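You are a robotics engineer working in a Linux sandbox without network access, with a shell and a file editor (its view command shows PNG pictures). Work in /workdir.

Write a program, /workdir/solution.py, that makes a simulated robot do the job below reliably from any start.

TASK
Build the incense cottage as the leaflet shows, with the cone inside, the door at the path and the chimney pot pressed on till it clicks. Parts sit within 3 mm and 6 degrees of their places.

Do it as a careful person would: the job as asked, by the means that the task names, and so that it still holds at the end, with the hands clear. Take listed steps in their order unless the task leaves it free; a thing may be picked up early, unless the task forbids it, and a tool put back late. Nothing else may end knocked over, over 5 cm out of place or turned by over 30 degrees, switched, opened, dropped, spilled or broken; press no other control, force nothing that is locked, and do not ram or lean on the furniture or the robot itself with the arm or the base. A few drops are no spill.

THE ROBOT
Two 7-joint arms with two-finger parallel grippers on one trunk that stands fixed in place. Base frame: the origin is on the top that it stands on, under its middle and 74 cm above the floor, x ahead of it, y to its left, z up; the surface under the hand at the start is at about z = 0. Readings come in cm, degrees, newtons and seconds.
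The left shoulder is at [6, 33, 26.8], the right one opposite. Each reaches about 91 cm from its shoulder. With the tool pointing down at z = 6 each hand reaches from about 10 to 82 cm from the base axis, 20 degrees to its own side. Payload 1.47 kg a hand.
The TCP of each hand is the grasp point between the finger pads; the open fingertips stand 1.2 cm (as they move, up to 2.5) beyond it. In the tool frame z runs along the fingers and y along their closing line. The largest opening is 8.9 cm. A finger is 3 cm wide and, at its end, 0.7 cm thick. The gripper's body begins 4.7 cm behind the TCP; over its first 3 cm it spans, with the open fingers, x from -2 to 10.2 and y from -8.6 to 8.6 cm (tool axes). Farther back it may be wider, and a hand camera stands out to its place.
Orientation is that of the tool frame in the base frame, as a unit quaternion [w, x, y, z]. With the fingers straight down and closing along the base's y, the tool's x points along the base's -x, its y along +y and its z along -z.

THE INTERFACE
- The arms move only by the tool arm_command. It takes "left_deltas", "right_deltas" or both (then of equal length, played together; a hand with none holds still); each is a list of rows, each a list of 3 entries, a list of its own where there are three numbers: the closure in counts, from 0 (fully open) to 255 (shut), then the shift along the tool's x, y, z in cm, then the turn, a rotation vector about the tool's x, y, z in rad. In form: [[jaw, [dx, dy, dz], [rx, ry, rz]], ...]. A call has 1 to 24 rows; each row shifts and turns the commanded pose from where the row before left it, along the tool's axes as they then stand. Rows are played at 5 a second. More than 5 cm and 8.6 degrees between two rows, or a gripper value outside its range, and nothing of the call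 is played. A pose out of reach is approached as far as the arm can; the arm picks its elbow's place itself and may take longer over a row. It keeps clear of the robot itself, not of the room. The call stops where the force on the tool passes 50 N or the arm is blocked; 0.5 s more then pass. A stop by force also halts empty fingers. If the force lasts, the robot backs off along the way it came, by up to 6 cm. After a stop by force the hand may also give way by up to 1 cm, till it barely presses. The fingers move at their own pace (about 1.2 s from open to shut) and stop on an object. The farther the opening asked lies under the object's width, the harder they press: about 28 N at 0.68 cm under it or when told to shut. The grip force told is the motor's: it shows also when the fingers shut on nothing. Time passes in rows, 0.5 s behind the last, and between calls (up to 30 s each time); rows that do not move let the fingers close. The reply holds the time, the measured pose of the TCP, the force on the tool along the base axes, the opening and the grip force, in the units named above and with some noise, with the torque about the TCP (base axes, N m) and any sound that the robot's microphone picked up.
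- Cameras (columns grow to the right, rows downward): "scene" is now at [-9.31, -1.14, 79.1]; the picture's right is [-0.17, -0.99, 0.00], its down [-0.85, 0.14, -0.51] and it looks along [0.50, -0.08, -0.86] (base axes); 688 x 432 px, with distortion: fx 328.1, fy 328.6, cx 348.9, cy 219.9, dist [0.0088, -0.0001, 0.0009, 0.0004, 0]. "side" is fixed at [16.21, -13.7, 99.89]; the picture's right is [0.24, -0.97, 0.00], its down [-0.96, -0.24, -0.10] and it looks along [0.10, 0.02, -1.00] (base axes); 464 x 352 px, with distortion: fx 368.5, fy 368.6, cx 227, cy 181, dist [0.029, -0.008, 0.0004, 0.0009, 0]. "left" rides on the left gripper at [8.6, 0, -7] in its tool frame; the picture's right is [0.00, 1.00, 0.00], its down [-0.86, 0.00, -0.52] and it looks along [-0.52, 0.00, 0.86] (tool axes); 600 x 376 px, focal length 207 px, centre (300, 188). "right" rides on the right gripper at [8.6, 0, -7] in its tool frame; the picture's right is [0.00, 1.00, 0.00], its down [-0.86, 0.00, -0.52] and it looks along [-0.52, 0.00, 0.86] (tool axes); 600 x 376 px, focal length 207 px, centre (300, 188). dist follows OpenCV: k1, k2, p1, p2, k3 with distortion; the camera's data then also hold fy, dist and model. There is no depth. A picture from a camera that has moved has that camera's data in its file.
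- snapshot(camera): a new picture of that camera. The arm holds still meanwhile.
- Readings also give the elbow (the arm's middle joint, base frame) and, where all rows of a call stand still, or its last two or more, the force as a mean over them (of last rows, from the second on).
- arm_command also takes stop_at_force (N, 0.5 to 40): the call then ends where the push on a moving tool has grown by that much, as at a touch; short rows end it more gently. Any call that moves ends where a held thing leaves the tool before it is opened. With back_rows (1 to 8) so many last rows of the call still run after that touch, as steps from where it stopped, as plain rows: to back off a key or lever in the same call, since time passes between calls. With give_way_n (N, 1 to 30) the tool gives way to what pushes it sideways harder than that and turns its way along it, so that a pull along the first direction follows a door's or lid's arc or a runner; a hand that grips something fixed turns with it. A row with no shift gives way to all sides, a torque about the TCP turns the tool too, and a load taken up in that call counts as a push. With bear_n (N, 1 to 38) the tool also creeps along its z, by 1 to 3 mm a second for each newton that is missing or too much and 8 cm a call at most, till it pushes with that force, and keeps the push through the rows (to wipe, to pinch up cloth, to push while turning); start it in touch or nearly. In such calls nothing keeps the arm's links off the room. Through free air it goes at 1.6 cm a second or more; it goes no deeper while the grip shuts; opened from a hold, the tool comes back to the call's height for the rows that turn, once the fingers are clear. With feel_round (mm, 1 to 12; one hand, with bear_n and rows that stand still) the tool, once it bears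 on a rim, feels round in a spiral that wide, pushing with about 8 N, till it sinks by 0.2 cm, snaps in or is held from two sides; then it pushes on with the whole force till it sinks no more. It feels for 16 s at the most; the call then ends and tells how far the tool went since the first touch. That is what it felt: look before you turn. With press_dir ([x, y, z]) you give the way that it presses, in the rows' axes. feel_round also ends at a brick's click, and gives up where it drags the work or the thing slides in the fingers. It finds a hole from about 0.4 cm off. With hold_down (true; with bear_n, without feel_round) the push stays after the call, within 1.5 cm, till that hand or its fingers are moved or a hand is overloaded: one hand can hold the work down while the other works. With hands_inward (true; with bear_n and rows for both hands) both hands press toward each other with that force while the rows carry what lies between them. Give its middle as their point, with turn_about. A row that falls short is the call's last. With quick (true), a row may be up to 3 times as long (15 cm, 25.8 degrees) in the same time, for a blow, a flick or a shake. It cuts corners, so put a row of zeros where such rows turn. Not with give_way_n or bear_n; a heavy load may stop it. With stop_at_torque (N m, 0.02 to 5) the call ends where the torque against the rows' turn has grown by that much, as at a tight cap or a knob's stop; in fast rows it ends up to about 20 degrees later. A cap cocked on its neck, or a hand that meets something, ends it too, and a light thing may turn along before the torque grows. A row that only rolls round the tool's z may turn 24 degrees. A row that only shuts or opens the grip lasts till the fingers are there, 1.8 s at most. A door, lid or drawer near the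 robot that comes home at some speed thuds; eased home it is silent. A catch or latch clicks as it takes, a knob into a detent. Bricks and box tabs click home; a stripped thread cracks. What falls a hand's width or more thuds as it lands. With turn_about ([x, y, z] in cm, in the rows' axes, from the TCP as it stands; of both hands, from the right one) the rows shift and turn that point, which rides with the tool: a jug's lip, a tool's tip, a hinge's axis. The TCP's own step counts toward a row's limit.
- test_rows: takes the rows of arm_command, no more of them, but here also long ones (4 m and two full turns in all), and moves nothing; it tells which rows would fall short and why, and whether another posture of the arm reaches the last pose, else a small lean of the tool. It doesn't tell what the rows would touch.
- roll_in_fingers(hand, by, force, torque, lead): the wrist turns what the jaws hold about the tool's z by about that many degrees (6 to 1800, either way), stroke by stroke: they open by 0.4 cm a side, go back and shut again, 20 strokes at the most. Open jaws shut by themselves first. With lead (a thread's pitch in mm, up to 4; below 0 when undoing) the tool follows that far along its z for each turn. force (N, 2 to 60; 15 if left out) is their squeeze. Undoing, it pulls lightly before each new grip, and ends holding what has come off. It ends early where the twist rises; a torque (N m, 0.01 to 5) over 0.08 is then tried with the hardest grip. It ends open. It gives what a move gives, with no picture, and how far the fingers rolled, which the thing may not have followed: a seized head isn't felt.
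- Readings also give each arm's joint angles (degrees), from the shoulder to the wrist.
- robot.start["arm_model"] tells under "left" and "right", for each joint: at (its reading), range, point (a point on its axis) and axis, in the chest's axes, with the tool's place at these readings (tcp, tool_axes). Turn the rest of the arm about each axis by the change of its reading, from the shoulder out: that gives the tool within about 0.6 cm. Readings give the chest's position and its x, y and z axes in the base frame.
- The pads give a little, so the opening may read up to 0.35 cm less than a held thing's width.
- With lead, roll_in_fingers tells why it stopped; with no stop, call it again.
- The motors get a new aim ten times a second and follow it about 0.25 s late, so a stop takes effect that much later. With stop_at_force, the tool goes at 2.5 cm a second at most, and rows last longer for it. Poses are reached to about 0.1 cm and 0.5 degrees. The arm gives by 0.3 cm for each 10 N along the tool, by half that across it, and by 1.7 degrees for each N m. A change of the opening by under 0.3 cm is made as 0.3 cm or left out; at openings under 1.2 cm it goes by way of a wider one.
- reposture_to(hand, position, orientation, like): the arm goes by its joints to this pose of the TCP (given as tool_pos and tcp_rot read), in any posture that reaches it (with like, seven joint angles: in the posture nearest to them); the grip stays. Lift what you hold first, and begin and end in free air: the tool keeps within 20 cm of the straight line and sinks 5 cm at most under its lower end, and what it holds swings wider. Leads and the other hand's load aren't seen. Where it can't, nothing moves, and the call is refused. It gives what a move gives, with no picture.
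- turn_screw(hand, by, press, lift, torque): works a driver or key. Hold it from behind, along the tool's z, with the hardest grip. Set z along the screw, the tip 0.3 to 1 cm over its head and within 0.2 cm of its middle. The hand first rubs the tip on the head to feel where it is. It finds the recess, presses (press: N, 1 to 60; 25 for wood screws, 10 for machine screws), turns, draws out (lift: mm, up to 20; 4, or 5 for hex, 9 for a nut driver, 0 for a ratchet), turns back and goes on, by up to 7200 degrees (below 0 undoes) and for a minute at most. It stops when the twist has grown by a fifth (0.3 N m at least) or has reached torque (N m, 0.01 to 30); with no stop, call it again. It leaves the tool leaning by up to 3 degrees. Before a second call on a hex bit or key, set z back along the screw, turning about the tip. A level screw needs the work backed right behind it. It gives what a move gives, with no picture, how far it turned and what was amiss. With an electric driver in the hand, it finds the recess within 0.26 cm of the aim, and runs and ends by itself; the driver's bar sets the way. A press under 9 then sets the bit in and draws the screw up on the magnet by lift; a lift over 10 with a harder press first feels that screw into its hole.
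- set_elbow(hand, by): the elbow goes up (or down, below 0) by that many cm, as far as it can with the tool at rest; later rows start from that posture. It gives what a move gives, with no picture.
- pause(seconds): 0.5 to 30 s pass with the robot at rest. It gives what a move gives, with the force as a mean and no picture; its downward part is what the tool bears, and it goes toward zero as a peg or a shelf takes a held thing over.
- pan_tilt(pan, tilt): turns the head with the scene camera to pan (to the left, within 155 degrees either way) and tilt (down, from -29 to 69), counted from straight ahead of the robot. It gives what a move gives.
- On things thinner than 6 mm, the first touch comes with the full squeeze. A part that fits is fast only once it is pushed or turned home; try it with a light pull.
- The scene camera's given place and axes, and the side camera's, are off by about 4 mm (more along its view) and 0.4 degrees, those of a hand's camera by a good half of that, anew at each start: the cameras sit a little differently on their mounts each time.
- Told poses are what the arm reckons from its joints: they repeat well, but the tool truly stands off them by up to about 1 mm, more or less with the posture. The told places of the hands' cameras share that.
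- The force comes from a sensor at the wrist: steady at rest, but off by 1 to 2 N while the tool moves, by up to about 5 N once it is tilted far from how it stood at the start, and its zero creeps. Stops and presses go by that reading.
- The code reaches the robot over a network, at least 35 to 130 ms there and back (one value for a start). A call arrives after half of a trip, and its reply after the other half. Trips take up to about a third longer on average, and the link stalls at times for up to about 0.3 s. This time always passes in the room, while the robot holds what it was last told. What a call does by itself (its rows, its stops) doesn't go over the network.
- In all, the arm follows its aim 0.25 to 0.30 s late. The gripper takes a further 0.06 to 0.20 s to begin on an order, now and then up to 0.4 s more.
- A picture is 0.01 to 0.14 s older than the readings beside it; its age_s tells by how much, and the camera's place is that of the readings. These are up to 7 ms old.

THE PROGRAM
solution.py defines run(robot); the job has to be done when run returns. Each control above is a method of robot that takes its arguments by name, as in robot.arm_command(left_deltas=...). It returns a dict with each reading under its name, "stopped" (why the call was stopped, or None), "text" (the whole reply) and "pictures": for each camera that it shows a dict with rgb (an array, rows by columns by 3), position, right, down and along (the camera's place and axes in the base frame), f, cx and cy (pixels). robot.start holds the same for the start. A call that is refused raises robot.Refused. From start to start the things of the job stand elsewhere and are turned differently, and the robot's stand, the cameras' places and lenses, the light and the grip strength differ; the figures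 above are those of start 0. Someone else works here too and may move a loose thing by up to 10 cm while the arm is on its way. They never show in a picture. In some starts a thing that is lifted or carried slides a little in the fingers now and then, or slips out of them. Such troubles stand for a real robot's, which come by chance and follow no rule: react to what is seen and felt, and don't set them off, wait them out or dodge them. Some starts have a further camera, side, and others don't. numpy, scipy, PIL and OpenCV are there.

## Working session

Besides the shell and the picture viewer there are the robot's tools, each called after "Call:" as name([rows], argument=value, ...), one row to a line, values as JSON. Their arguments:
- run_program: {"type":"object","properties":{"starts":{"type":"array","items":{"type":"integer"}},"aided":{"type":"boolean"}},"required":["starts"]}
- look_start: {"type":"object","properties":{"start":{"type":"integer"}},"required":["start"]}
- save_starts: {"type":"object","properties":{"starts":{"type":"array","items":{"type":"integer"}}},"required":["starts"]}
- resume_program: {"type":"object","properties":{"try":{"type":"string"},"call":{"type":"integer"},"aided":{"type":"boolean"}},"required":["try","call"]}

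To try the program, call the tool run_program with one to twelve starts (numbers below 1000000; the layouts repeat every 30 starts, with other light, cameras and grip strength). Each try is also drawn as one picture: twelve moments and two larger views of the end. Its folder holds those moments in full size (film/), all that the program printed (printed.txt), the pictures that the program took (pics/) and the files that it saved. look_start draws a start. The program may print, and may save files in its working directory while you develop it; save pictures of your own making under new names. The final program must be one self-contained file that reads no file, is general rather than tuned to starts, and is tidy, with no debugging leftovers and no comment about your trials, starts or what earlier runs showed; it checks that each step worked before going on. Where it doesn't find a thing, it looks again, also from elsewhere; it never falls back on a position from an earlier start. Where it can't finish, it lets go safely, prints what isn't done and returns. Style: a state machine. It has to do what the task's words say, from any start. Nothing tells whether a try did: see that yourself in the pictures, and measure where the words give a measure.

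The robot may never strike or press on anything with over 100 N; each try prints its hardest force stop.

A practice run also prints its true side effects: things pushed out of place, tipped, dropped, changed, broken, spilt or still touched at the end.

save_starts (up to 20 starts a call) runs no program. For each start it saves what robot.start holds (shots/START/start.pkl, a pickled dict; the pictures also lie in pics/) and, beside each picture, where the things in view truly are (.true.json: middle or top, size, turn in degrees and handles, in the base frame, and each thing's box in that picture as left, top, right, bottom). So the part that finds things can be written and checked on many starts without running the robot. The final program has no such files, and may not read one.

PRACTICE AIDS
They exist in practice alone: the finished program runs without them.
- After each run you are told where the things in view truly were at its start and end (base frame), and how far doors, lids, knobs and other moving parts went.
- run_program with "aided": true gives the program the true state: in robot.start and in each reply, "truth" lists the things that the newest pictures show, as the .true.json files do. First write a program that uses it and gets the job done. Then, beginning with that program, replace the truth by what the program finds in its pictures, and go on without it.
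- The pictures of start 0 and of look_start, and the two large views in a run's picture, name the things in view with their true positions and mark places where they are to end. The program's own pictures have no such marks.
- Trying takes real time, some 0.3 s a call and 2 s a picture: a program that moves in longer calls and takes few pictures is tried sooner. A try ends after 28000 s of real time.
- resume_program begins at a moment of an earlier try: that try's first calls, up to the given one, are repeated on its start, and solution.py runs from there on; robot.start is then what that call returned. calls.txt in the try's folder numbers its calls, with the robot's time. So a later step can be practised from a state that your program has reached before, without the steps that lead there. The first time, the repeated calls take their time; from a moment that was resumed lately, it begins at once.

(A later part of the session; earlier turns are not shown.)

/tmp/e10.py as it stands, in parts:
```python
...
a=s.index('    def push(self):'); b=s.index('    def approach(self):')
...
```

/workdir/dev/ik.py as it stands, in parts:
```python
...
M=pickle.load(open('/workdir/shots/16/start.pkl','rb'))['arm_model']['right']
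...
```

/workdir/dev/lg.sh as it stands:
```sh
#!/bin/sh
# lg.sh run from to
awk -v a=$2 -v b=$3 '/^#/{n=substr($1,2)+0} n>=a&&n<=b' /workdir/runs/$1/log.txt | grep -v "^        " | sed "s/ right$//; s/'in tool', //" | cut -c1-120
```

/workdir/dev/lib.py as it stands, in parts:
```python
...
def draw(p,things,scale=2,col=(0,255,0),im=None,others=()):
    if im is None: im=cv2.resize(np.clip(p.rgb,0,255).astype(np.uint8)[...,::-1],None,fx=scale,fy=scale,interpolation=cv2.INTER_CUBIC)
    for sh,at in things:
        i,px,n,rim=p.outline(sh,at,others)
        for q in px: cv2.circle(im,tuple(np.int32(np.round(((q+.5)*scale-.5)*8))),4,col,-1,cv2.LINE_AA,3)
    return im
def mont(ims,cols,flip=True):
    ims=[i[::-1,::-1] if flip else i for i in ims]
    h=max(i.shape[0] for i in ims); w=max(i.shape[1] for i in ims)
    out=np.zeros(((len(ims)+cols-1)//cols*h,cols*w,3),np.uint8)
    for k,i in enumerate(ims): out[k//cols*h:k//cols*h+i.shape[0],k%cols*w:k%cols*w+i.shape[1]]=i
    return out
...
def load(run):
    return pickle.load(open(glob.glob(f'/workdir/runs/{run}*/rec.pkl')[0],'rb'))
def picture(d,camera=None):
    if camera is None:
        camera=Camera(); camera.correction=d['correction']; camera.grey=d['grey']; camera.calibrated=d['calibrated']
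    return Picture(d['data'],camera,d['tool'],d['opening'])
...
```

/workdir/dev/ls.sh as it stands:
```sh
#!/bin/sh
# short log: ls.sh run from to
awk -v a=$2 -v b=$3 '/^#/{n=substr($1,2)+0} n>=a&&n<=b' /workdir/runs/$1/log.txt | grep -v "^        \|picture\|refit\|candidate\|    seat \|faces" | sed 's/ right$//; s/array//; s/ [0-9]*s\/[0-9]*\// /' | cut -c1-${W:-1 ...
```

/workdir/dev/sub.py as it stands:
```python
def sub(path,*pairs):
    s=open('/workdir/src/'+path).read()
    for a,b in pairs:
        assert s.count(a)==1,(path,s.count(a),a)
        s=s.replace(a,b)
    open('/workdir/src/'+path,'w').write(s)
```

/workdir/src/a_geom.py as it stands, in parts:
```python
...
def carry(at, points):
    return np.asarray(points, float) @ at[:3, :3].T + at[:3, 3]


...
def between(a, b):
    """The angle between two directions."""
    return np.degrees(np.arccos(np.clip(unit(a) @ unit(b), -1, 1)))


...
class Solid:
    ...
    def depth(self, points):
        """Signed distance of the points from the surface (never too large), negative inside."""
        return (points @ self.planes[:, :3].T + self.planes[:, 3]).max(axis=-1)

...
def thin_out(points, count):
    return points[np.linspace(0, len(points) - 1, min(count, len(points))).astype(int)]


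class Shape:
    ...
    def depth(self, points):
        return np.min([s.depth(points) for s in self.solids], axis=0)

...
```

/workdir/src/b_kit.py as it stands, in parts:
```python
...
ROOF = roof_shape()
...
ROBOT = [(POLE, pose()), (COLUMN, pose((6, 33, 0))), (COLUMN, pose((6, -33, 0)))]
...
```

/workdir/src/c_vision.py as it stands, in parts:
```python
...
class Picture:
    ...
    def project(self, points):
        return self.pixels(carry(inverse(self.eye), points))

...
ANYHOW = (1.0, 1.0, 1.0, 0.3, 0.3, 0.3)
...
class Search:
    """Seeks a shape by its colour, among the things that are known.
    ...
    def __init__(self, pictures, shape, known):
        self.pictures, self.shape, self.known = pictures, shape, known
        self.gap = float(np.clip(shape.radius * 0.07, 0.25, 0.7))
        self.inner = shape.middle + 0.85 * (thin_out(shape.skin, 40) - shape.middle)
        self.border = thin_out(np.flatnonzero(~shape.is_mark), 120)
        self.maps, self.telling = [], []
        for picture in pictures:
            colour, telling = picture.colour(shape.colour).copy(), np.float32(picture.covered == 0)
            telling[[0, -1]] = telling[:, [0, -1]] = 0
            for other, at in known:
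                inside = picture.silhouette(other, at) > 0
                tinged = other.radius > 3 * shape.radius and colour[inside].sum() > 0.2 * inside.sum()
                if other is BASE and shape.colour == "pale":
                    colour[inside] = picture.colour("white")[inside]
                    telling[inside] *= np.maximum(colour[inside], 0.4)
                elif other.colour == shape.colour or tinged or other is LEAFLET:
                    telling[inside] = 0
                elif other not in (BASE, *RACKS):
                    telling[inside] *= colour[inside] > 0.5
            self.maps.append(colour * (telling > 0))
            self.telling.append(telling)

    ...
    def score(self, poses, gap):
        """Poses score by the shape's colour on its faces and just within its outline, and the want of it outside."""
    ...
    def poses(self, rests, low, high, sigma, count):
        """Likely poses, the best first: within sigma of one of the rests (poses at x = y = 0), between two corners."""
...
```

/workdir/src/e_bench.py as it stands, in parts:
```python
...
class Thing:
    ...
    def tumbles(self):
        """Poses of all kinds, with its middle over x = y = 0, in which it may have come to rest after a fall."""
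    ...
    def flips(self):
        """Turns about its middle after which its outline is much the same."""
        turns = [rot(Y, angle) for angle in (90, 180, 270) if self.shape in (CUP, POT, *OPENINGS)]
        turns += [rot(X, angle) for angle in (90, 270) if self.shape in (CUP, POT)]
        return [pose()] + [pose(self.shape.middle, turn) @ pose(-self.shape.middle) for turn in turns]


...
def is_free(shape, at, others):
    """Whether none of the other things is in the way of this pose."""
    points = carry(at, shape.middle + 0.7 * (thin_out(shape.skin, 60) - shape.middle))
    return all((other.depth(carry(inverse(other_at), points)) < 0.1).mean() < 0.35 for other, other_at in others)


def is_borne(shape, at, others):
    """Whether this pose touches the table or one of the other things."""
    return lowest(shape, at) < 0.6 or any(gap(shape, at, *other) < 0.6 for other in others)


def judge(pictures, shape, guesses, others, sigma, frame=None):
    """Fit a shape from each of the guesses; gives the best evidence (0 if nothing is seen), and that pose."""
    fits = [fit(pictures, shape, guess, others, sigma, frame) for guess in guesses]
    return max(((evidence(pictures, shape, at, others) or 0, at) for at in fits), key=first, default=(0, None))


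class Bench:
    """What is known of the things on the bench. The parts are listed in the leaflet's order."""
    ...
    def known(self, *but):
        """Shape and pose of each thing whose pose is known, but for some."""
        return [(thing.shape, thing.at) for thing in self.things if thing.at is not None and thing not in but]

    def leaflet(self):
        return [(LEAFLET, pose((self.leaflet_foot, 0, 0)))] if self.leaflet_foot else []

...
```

```bash
cd /workdir && cat > dev/t29.py <<'E'
exec(open('/workdir/dev/lib.py').read())
c=pickle.load(open(glob.glob('dev/cases/*%s*'%sys.argv[1])[0],'rb')); b=Bench(); b.leaflet_foot=c['foot']
for t,(n,at,placed) in zip(b.things,c['pics'][0]['things']):
    t.at=at; t.placed=bool(placed); t.seen=None if at is None else carry(at,t.shape.middle)
part=[p for p in b.parts if p.name==c['name']][0]; part.seen=c['seen']; sh=part.shape
P=[picture(d) for d in c['pics']][:int(sys.argv[2])]
others=b.known(part)+ROBOT; S=Search(P,sh,others+b.leaflet()); print(c['true'],part.seen,b.leaflet_foot)
ps=S.poses(part.tumbles(),part.seen[:2]-20,part.seen[:2]+20,ANYHOW,8)
for at in ps:
    fs=[judge(P,sh,[at@f],others,ANYHOW) for f in part.flips()]
    print(carry(at,sh.middle).round(1),round(between(at[:3,2],Z)),'score %.2f'%S.score(at[None],S.gap*0.5)[0],is_free(sh,at,others),[(round(s,2),round(between(a[:3,2],Z)),is_borne(sh,a,others)) for s,a in fs])
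ims=[]
for p,m,t in zip(P,S.maps,S.telling):
    cc=p.project(np.array(c['true']['centre'])).astype(int); h=int(sys.argv[3]); sc=200//h
    im=draw(p,[(sh,a) for a in ps[:1]],sc); mm=cv2.resize(np.uint8(np.dstack([m*255,m*255,np.maximum(m*255,(1-t)*100)])),None,fx=sc,fy=sc,interpolation=0)
    ims+=[i[max(0,cc[1]-h)*sc:(cc[1]+h)*sc,max(0,cc[0]-h)*sc:(cc[0]+h)*sc] for i in (im,mm)]
cv2.imwrite('/tmp/a.png',mont(ims,4))
E
python3 dev/t29.py 59_160 3 50; python3 dev/t29.py 59_177 5 25
```

```text
{'name': 'cottage roof', 'centre': [46.7, -7.6, 4.7], 'size': [11.4, 9.2, 7.2], 'yaw': -3.0, 'tilt': 19, 'foot_top_z': [-0.6, 9.9]} [44.44545718 -6.48620392 17.61691449] 55.67547269519359
[45.  -7.4  5.2] 13 score 0.45 True [(0.5, 12, True)]
[46.3 -7.2  3.9] 113 score 0.42 True [(0.42, 115, np.True_)]
[41.5 -5.3  4.2] 127 score 0.41 True [(0.45, 126, True)]
[42.2 -6.2  4.6] 116 score 0.38 True [(0.41, 116, True)]
[45.3 -8.2  4.6] 101 score 0.37 True [(0.43, 94, np.True_)]
[46.  -6.8  5.2] 9 score 0.37 True [(0.48, 9, True)]
[44.1 -9.1  3.4] 111 score 0.35 True [(0.39, 114, np.True_)]
[42.3 -9.3  3.7] 122 score 0.35 True [(0.4, 125, True)]
{'name': 'chimney pot', 'centre': [44.4, -18.3, 1.1], 'size': [2.4, 2.4, 2.5], 'yaw': 41.0, 'tilt': 87, 'foot_top_z': [-0.4, 2.7]} [ 44.43271432 -16.34489941  20.20932228] 55.67547269519359
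[ 44.4 -18.1   1.1] 101 score 0.45 True [(0.54, 95, np.True_), (0.36, 85, True), (0.49, 84, np.True_), (0.46, 95, True), (0.53, 170, np.True_), (0.4, 14, np.True_)]
[ 44.4 -18.2   1.1] 77 score 0.44 True [(0.49, 82, np.True_), (0.47, 94, True), (0.55, 97, np.True_), (0.37, 86, True), (0.53, 172, np.True_), (0.42, 19, np.True_)]
[ 44.5 -18.3   1.2] 81 score 0.43 True [(0.55, 94, np.True_), (0.41, 63, True), (0.51, 87, np.True_), (0.42, 114, True), (0.49, 162, np.True_), (0.43, 35, np.True_)]
[ 44.5 -18.2   1. ] 56 score 0.44 True [(0.51, 84, np.True_), (0.47, 98, True), (0.53, 98, np.True_), (0.38, 87, True), (0.5, 145, np.True_), (0.35, 43, np.True_)]
[ 44.5 -18.2   1.5] 162 score 0.40 True [(0.49, 169, np.True_), (0.46, 95, True), (0.43, 7, np.True_), (0.4, 88, True), (0.52, 95, np.True_), (0.5, 86, np.True_)]
[ 44.4 -18.2   1.6] 106 score 0.38 True [(0.38, 92, True), (0.39, 72, np.True_), (0.46, 95, True), (0.51, 96, np.True_), (0.5, 161, np.True_), (0.46, 12, np.True_)]
[ 44.5 -18.3   1.2] 12 score 0.37 True [(0.4, 14, np.True_), (0.47, 94, True), (0.5, 160, np.True_), (0.37, 85, True), (0.52, 85, np.True_), (0.51, 95, np.True_)]
[ 44.2 -18.7   0.9] 77 score 0.34 True [(0.47, 95, True), (0.56, 94, np.True_), (0.38, 84, True), (0.49, 86, np.True_), (0.47, 175, np.True_), (0.44, 8, np.True_)]
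```

View /tmp/a.png

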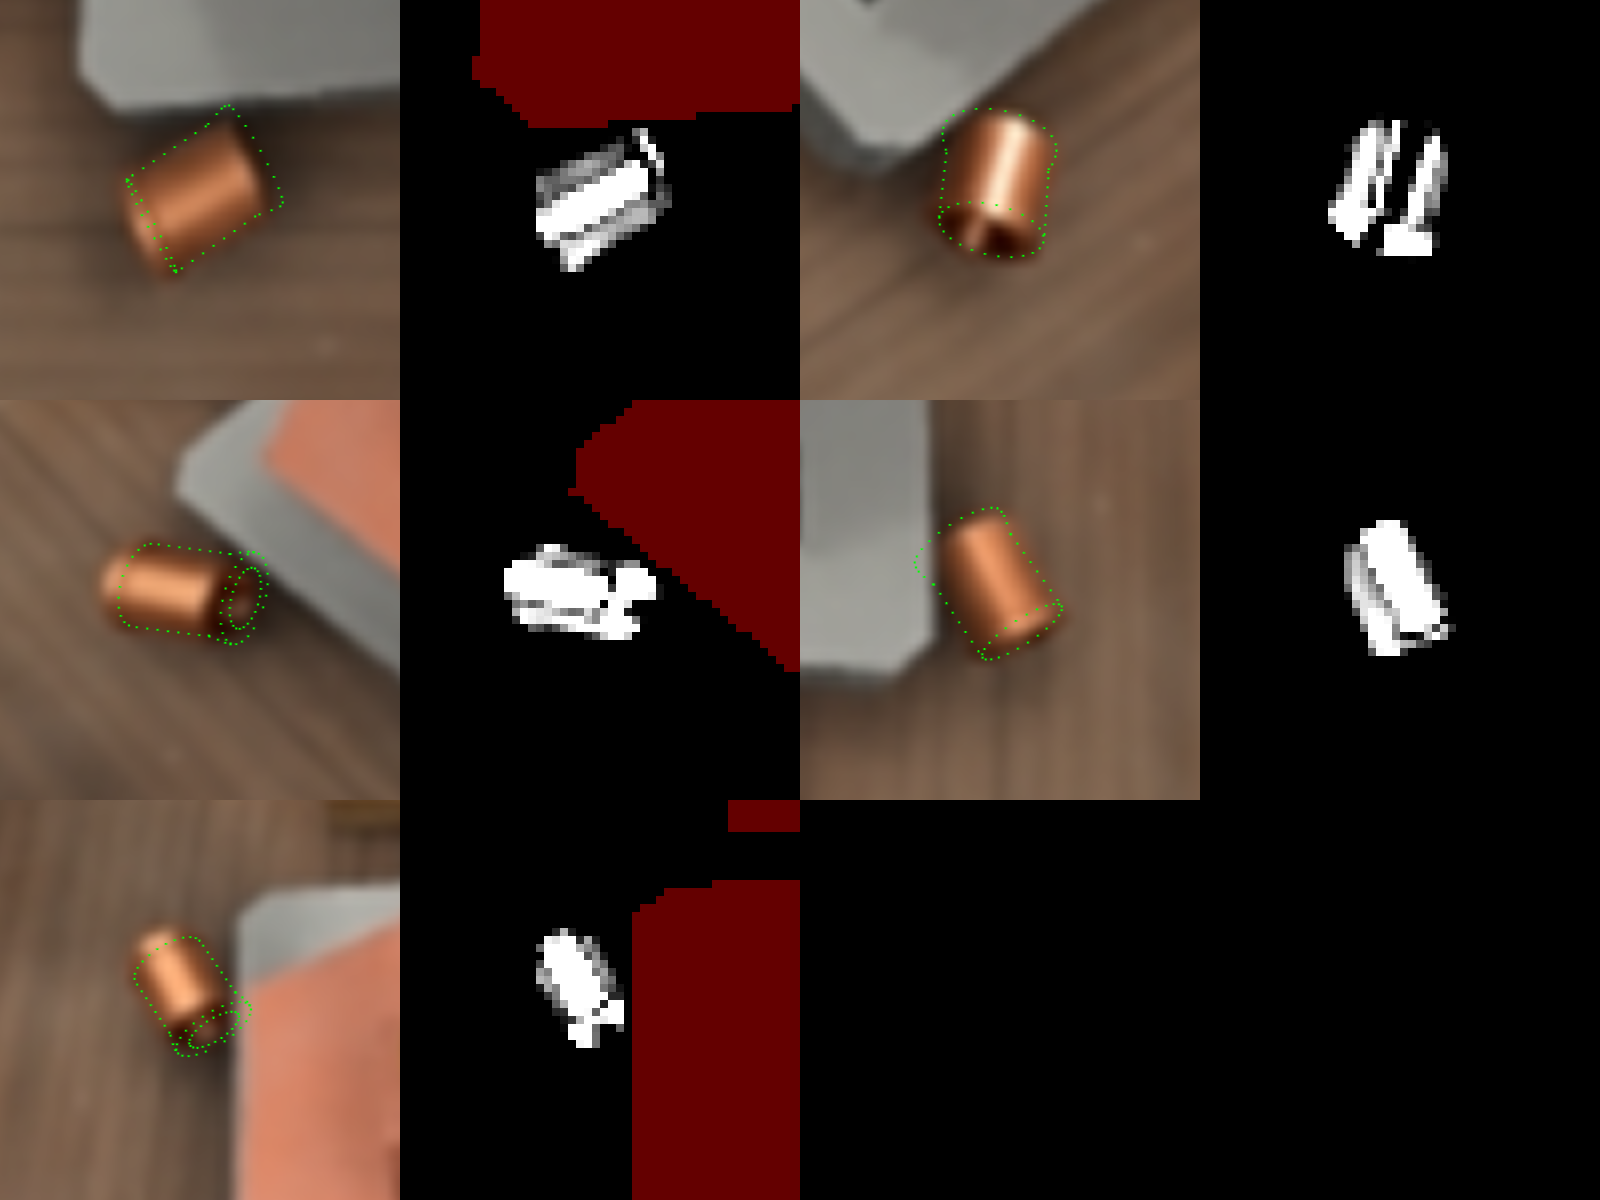

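```bash
cd /workdir && python3 dev/t29.py 59_160 3 66 >/dev/null; dev/lg.sh 039_start59 160 162 | grep -v "refit\|seat"; python3 -c "
import cv2; i=cv2.imread('/tmp/a.png'); cv2.imwrite('/tmp/a.png',cv2.resize(i,None,fx=.7,fy=.7,interpolation=cv2.INTER_AREA))"
```

```text
#160 860s/755/125 survey roof
    picture 115 ([46.7, -7.6, 4.7], -3.0, 19, [6.51, -3.26, 28.29])
    picture 116 ([46.7, -7.6, 4.7], -3.0, 19, [-5.32, -30.55, 28.37])
    picture 117 ([46.7, -7.6, 4.7], -3.0, 19, [-0.89, 21.01, 28.34])
    candidate roof 0.5 [46.  -7.4 -0.2]
    candidate roof 0.55 [46.1 -7.2 -0.1]
    candidate roof 0.37 [42.1 -7.1  0.1]
    candidate roof 0.45 [46.3 -7.4 -0. ]
    faces []
    fallen roof 0.63 (array([46.4, -7.8,  4.2]), 13)
#161 876s/778/139 choose roof
#162 876s/778/139 examine roof
    picture 118 ([46.7, -7.6, 4.7], -3.0, 19, [2.85, -0.24, 11.41])
    picture 119 ([46.7, -7.6, 4.7], -3.0, 19, [3.23, -0.16, 11.42])
    picture 120 ([46.7, -7.6, 4.7], -3.0, 19, [3.2, 0.28, 11.43])
    picture 121 ([46.7, -7.6, 4.7], -3.0, 19, [2.9, 0.26, 11.49])
    fallen roof 0.91 (array([46.7, -7.5,  4.7]), 19)
```

View /tmp/a.png

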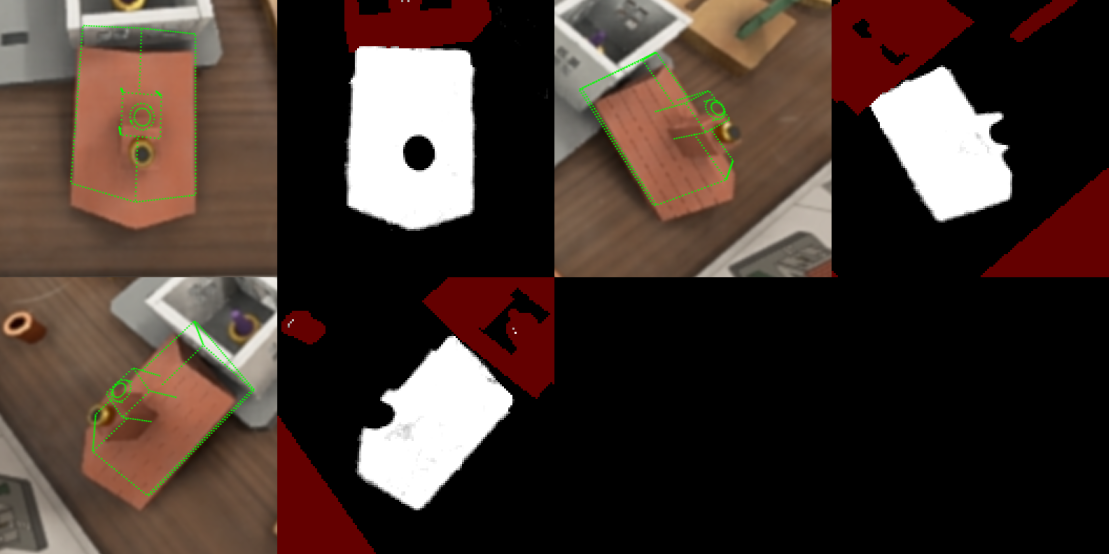

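```bash
cd /workdir && cat > /tmp/e.py <<'E'
exec(open('/workdir/dev/sub.py').read())
sub('c_vision.py',
("""        self.border = thin_out(np.flatnonzero(~shape.is_mark), 120)
""","""        outermost = shape.solids[0].depth(shape.point) < 0.01 if shape is ROOF else ~shape.is_mark
        self.border = thin_out(np.flatnonzero(outermost), 120)
"""))
E
python3 /tmp/e.py; for c in 59_160 60_233 61_198 60_118; do python3 dev/t29.py $c 3 66 | head -5 | cut -c1-150; done
```

```text
{'name': 'cottage roof', 'centre': [46.7, -7.6, 4.7], 'size': [11.4, 9.2, 7.2], 'yaw': -3.0, 'tilt': 19, 'foot_top_z': [-0.6, 9.9]} [44.44545718 -6.48
[46.4 -7.6  4.8] 14 score 0.69 True [(0.87, 18, np.True_)]
[45.9 -7.9  2.8] 131 score 0.59 True [(0.46, 129, np.True_)]
[44.6 -7.4  5.3] 16 score 0.55 True [(0.49, 17, np.True_)]
[46.6 -6.8  5.6] 19 score 0.54 True [(0.75, 19, np.True_)]
{'name': 'cottage roof', 'centre': [10.8, 1.4, 2.5], 'size': [11.4, 9.2, 7.2], 'yaw': 176.0, 'tilt': 122, 'foot_top_z': [-3.3, 8.3]} [13.88  3.5   5.6
[7.1 1.5 7.1] 137 score 0.55 False [(0.31, 137, True)]
[11.1  1.2  4.2] 118 score 0.51 True [(0.91, 123, np.True_)]
[10.4  1.2  7.8] 123 score 0.49 True [(0.36, 124, True)]
[9.4 1.1 6. ] 125 score 0.49 True [(0.39, 122, True)]
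{'name': 'cottage roof', 'centre': [43.7, -9.7, 4.7], 'size': [11.4, 9.2, 7.2], 'yaw': 3.0, 'tilt': 20, 'foot_top_z': [-0.6, 10.0]} [41.968632   -7.56
[43.7 -9.9  4.8] 18 score 0.69 True [(0.92, 20, np.True_)]
[43.3 -9.8  5. ] 14 score 0.61 True [(0.92, 20, np.True_)]
[ 43.1 -10.5   3. ] 132 score 0.55 True [(0.55, 133, np.True_)]
[42.7 -9.8  4.1] 120 score 0.50 True [(0.45, 121, np.True_)]
{'name': 'cottage roof', 'centre': [50.4, -9.5, 2.5], 'size': [11.4, 9.2, 7.2], 'yaw': 168.0, 'tilt': 122, 'foot_top_z': [-3.3, 8.3]} [39.46956858 -8.
[50.5 -9.8  2.8] 117 score 0.64 True [(0.8, 123, np.True_)]
[ 49.3 -12.7   5.2] 42 score 0.55 True [(0.46, 44, np.True_)]
[ 50.  -12.1   5.2] 32 score 0.56 True [(0.46, 34, np.True_)]
[ 49.9 -11.8   3.4] 103 score 0.48 True [(0.54, 93, np.True_)]
```

```bash
cd /workdir && sed -i 's/\[:int(sys.argv\[2\])\]/[slice(*map(int,sys.argv[2].split(":")))]/' dev/t29.py && python3 dev/t29.py 59_177 5:9 25 | head -3 | cut -c1-200; grep -h -A6 "examine" runs/03[4-9]*/log.txt | grep fallen | awk '{for(i=1;i<=NF;i++) if($i ~ /^[01](\.[0-9]+)?$/){print $(i-1), $i; break}}' | sort | awk '{a[$1]=a[$1]" "$2}END{for(k in a)print k,a[k]}'
```

```text
{'name': 'chimney pot', 'centre': [44.4, -18.3, 1.1], 'size': [2.4, 2.4, 2.5], 'yaw': 41.0, 'tilt': 87, 'foot_top_z': [-0.4, 2.7]} [ 44.43271432 -16.34489941  20.20932228] 55.67547269519359
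[ 44.6 -18.4   1.2] 15 score 0.47 True [(0.37, 10, np.True_), (0.43, 90, np.True_), (0.47, 171, np.True_), (0.57, 98, True), (0.57, 89, np.True_), (0.53, 91, np.True_)]
[ 44.5 -18.3   0.4] 91 score 0.48 True [(0.54, 91, np.True_), (0.59, 97, np.True_), (0.57, 89, np.True_), (0.53, 99, np.True_), (0.39, 172, np.True_), (0.42, 22, np.True_)]
fir  0.8 0.82
pot  0.77
wall  0.87 0.88 0.9 0.9 0.92 0.93 0.93 0.94 0.94 0.95 0.95 0.96 0.96 0.96 0.96 0.98 0.99 0.99
cup  0.89 0.93 0.94
cone  0.93 0.93 0.93 0.95 0.95 0.95 0.95 0.96 0.96 0.96 0.96 0.97 0.98 0.98
roof  0.64 0.71 0.79 0.8 0.8 0.81 0.81 0.81 0.81 0.83 0.83 0.91
```

```bash
cd /workdir && dev/lg.sh 039_start59 179 179 | grep "two-window" | head -4; grep -h "UNSEATED" runs/03[4-9]*/log.txt | sort | cut -c1-70 | head -40
```

```text
    UNSEATED two-window wall 0.9 0.98 0.24 7.6
    refit two-window wall 0 [ 0.02 -0.13 -0.58] 1.9
    fallen two-window wall 0 False
    candidate two-window wall 0.27 [ 9.6 27.6  1.8]
    UNSEATED chimney pot 0.3 0.8 0.24 4.6
    UNSEATED chimney pot 0.4 0.85 0.37 4.2
    UNSEATED chimney pot 0.62 0.72 0.31 0.2
    UNSEATED outer end wall 0.65 0.86 0.35 4.0
    UNSEATED outer end wall 0.74 0.85 0.67 11.0
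    UNSEATED outer end wall 0.81 0.9 0.77 14.0
    UNSEATED two-window wall 0.79 0.89 0.6 2.6
    UNSEATED two-window wall 0.8 0.89 0.24 5.0
    UNSEATED two-window wall 0.9 0.98 0.24 7.6
```

```bash
cd /workdir && cat dev/x_tilt.py dev/t26.py; python3 dev/t26.py | cut -c1-170 | head -50; python3 -c "
import pickle; M=pickle.load(open('shots/16/start.pkl','rb'))['arm_model']['right']; print(M['range'])"; W=200 dev/ls.sh 039_start61 225 240 | cut -c1-420
```

```text
def run(robot):
    b = Builder(robot); arm = b.arm; b.make_room(); out = []
    home = pose((36, -12, 30), pointing_down(200))
    arm.follow(arm.arc(arm.aim, home)); q0 = list(arm.reading("joint angles")); print("home", q0)
    even = int(abs(robot.start["right_tool_pos"][0]) * 100) % 2
    for x, y in [(18, -10), (30, -10), (35, 6), (45, -12), (22, 8), (44, -31), (30, -31)]:
        bearing = np.degrees(np.arctan2(y + 33, x - 6))
        for d in range(0, 360, 45):
            flip = 180 * ((d // 45 + x) % 2)
            turn = rot(Z, bearing + d) @ rot(Y, -50) @ pointing_down(flip)
            goal = pose((x, y, 17), turn)
            if abs(arm.polar(goal)[3] - 175) > 140: goal = goal @ flat(0, 0, 0, 180)
            if (goal[:3, 3] - 32 * goal[:3, 2])[0] > 56: continue
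            way = arm.arc(arm.aim, at_height(goal, 24)) + [goal]
            text = robot.test_rows(right_deltas=arm.rows(arm.aim, thin_way(way), 100, 100))["text"]
            if "fall short" in text: out.append((x, y, d, goal, None, None, text[:140])); continue
            st = arm.follow(way, settle=True)
            out.append((x, y, d, arm.tool, list(arm.reading("joint angles")), list(arm.reading("elbow")), st))
            arm.lift_to(26); arm.follow(arm.arc(arm.aim, home), settle=True)
            q = list(arm.reading("joint angles")); out[-1] += (q,)
            if np.abs(np.array(q) - q0).max() > 25:
                try:
                    r = b.link.call("reposture_to", hand="right", position=home[:3, 3].tolist(), orientation=np.roll(Rotation.from_matrix(home[:3, :3]).as_quat(), 1).tolist(), like=q0)
                    arm.aim = arm.tool; out[-1] += (list(arm.reading("joint angles")),)
                except robot.Refused as e: out[-1] += (str(e)[:100],)
    _pickle.dump(out, open("tilt.pkl", "wb"))
exec(open('/workdir/dev/ik.py').read().split("if __name__")[0])
O=pickle.load(open(sorted(glob.glob('/workdir/runs/*/tilt.pkl'))[-1],'rb'))
if __name__=='__main__':
  for x,y,d,t,q,el,st,*rest in O:
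    W=t[:3,3]-WRIST*t[:3,2]
    if q is None: print(x,y,d,'str %.0f'%norm(W-(6,-33,26.8)),st[st.find('('):][:60]); continue
    T,p=fk(q)
    print(x,y,d,'str %.0f'%norm(W-(6,-33,26.8)),*np.round(q).astype(int),'| el',*np.round(el).astype(int),'| j6-W',*(p[5]-W).round().astype(int),(st or '')[-50:],'DRIFT %s'%np.round(rest[0]).astype(int)[[0,2,4]] if len(rest)>1 else '', rest[1] if len(rest)>1 and isinstance(rest[1],str) else '')
18 -10 0 str 9 (row 8: joint 2, 4 at its end (1 is at the shoulder); short 
18 -10 45 str 19 68 -94 -81 181 -47 56 -48 | el 0 -62 26 | j6-W -4 -5 -4  DRIFT [ 87 -42 -20] 
18 -10 90 str 33 -10 -21 36 151 46 90 28 | el 0 -29 56 | j6-W -5 -1 5   
18 -10 135 str 42 -6 2 49 132 19 93 20 | el 11 -30 56 | j6-W -4 -4 5   
18 -10 180 str 45 3 16 63 123 -7 100 11 | el 16 -28 54 | j6-W -1 -5 6   
18 -10 225 str 42 -16 -12 95 132 -12 91 -28 | el 1 -26 55 | j6-W -2 -5 5   
18 -10 270 str 33 31 -40 65 155 -12 66 -63 | el -11 -38 51 | j6-W -1 -7 3   
18 -10 315 str 19 101 -56 0 180 -57 65 113 | el 10 -54 47 | j6-W 4 -6 2  DRIFT [104 -51 -31] 
30 -10 0 str 15 68 -53 -52 176 -116 17 79 | el 2 -54 47 | j6-W 4 -6 -1  DRIFT [ 89 -42 -21] 
30 -10 45 str 25 22 -33 -1 168 70 48 -119 | el -5 -37 54 | j6-W -7 3 3   
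30 -10 90 str 39 -15 -6 30 140 45 80 38 | el 8 -31 56 | j6-W -6 0 5   
30 -10 135 str 49 -9 16 40 117 15 93 29 | el 19 -32 54 | j6-W -4 -4 5   
30 -10 180 str 53 0 29 51 105 -12 106 16 | el 23 -29 51 | j6-W -2 -5 6   
30 -10 225 str 49 5 25 61 115 -34 105 -7 | el 20 -27 52 | j6-W -1 -5 6   
30 -10 270 str 39 -4 -20 73 143 -29 67 -52 | el -2 -27 55 | j6-W -2 -6 4   
30 -10 315 str 25 39 -37 26 169 -57 34 111 | el -6 -40 53 | j6-W 2 -7 2  DRIFT [ 59 -20  -8] 
35 6 0 str 30 86 0 -32 159 0 -28 0 | el 9 -29 56 | j6-W -3 -4 -6   
35 6 45 str 38 12 -2 29 140 80 42 58 | el 9 -30 56 | j6-W -7 2 3   
35 6 90 str 52 18 20 17 112 43 74 -130 | el 19 -27 53 | j6-W -6 -3 4   
35 6 180 str 68 46 63 30 24 -20 144 9 | el 24 -11 36 | j6-W -2 -5 6 fell short  
35 6 225 str 64 41 49 42 71 -46 120 -17 | el 22 -14 43 | j6-W -1 -5 6   
35 6 270 str 52 24 32 59 109 -66 96 142 | el 20 -22 50 | j6-W 0 -6 5   
35 6 315 str 38 7 -3 58 140 -77 38 -60 | el 7 -28 56 | j6-W 3 -6 3   
45 -12 0 str 26 64 -9 -32 167 13 -31 -11 | el 8 -34 56 | j6-W -5 -1 -6   
45 -12 45 str 34 -21 -11 34 148 82 48 57 | el 6 -30 56 | j6-W -5 4 3   
45 -12 225 str 60 10 42 46 85 -42 115 -13 | el 27 -26 46 | j6-W -3 -4 6   
45 -12 270 str 49 -58 -56 95 124 8 59 94 | el -3 -9 43 | j6-W -7 -4 0   
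45 -12 315 str 34 -24 -22 62 149 -64 24 -66 | el 0 -25 55 | j6-W 0 -7 2   
22 8 0 str 26 12 -27 66 151 132 14 -110 | el -6 -31 54 | j6-W -6 4 2   
22 8 45 str 34 32 -10 22 148 81 46 -123 | el 4 -32 56 | j6-W -7 0 3   
22 8 90 str 48 3 16 47 122 38 70 51 | el 17 -28 54 | j6-W -5 -4 4   
22 8 135 str 59 19 42 48 90 4 98 45 | el 26 -22 46 | j6-W -1 -6 4   
22 8 180 str 63 38 54 53 70 -24 122 22 | el 24 -14 41 | j6-W 1 -5 5   
22 8 225 str 59 (row 8: the arm would meet the other arm; short by 1.5 cm an
22 8 270 str 48 (row 8: the arm would meet the other arm; short by 1.5 cm an
22 8 315 str 34 2 -58 90 153 42 15 37 | el -19 -29 42 | j6-W -2 -6 -5   
44 -31 0 str 20 28 -22 -17 178 23 -30 -18 | el 1 -37 56 | j6-W -5 2 -6   
44 -31 45 str 29 -1 -22 -13 160 72 40 -120 | el 0 -34 56 | j6-W -3 6 3   
44 -31 90 str 43 -39 3 17 132 45 76 42 | el 12 -36 56 | j6-W -5 3 4   
44 -31 270 str 43 -20 4 48 132 -48 79 -40 | el 13 -31 56 | j6-W -5 -4 4   
44 -31 315 str 29 -45 -56 79 165 25 16 52 | el -7 -12 44 | j6-W -6 -2 -4   
30 -31 0 str 8 (row 7: the arm would meet the robot's body; short by 3.0 cm
30 -31 45 str 18 4 -116 -93 181 -58 78 -41 | el -20 -40 14 | j6-W -6 0 -4  DRIFT [ 67 -26 -11] 
30 -31 90 str 31 -37 -20 4 155 39 84 34 | el 2 -29 56 | j6-W -5 4 5   
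30 -31 135 str 40 -28 -2 13 135 19 94 18 | el 10 -34 56 | j6-W -5 1 6   
30 -31 180 str 43 -20 4 25 128 -1 98 1 | el 13 -33 56 | j6-W -5 -1 6   
30 -31 225 str 40 -13 -2 38 135 -18 93 -19 | el 10 -31 56 | j6-W -5 -2 6   
30 -31 270 str 31 -1 -27 41 156 -26 74 -48 | el -4 -29 55 | j6-W -5 -4 4   
30 -31 315 str 18 57 -63 -8 181 -59 78 116 | el -6 -53 45 | j6-W -3 -7 3  DRIFT [ 90 -43 -22] 
[[-175.0, 175.0], [-116.0, 118.0], [-175.0, 175.0], [-3.0, 181.0], [-175.0, 175.0], [-95.0, 178.0], [-175.0, 175.0]]
#225 721 plan chimney pot | option 25.7 roof [ 33. -11.  15.]  tilts 45 45 rolls 132.0 284.0
#226 721 approach chimney pot
#227 721 take chimney pot | STOP  the arm was blocked (forearm on something outside); the commanded pose is now the measure | TAKE FAILED stopped in row 8 (right hand): the arm was blocked (forearm on something outside); the commanded pose is now the measured one None
#228 721 survey chimney pot
#230 724 plan chimney pot | option 4.0 table [ 51. -14.   0.] makeshift tilts 22 22 rolls 164.0 66.0
#231 725 approach chimney pot
#232 725 take chimney pot | gripped 2.21 [0.9, -0.6, 2.0] [-0.011 -0.05  -0.076]
#233 725 carry chimney pot
#234 725 lost chimney pot | LOST chimney pot [ 52.51 -13.19   4.75]
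#235 725 survey chimney pot | STOP  the held thing left the tool; the commanded pose is now the measured one
#237 728 plan chimney pot | option 5.5 table [ 51. -14.   0.] makeshift tilts 22 22 rolls 164.0 66.0
#238 730 approach chimney pot
#239 730 survey chimney pot
```

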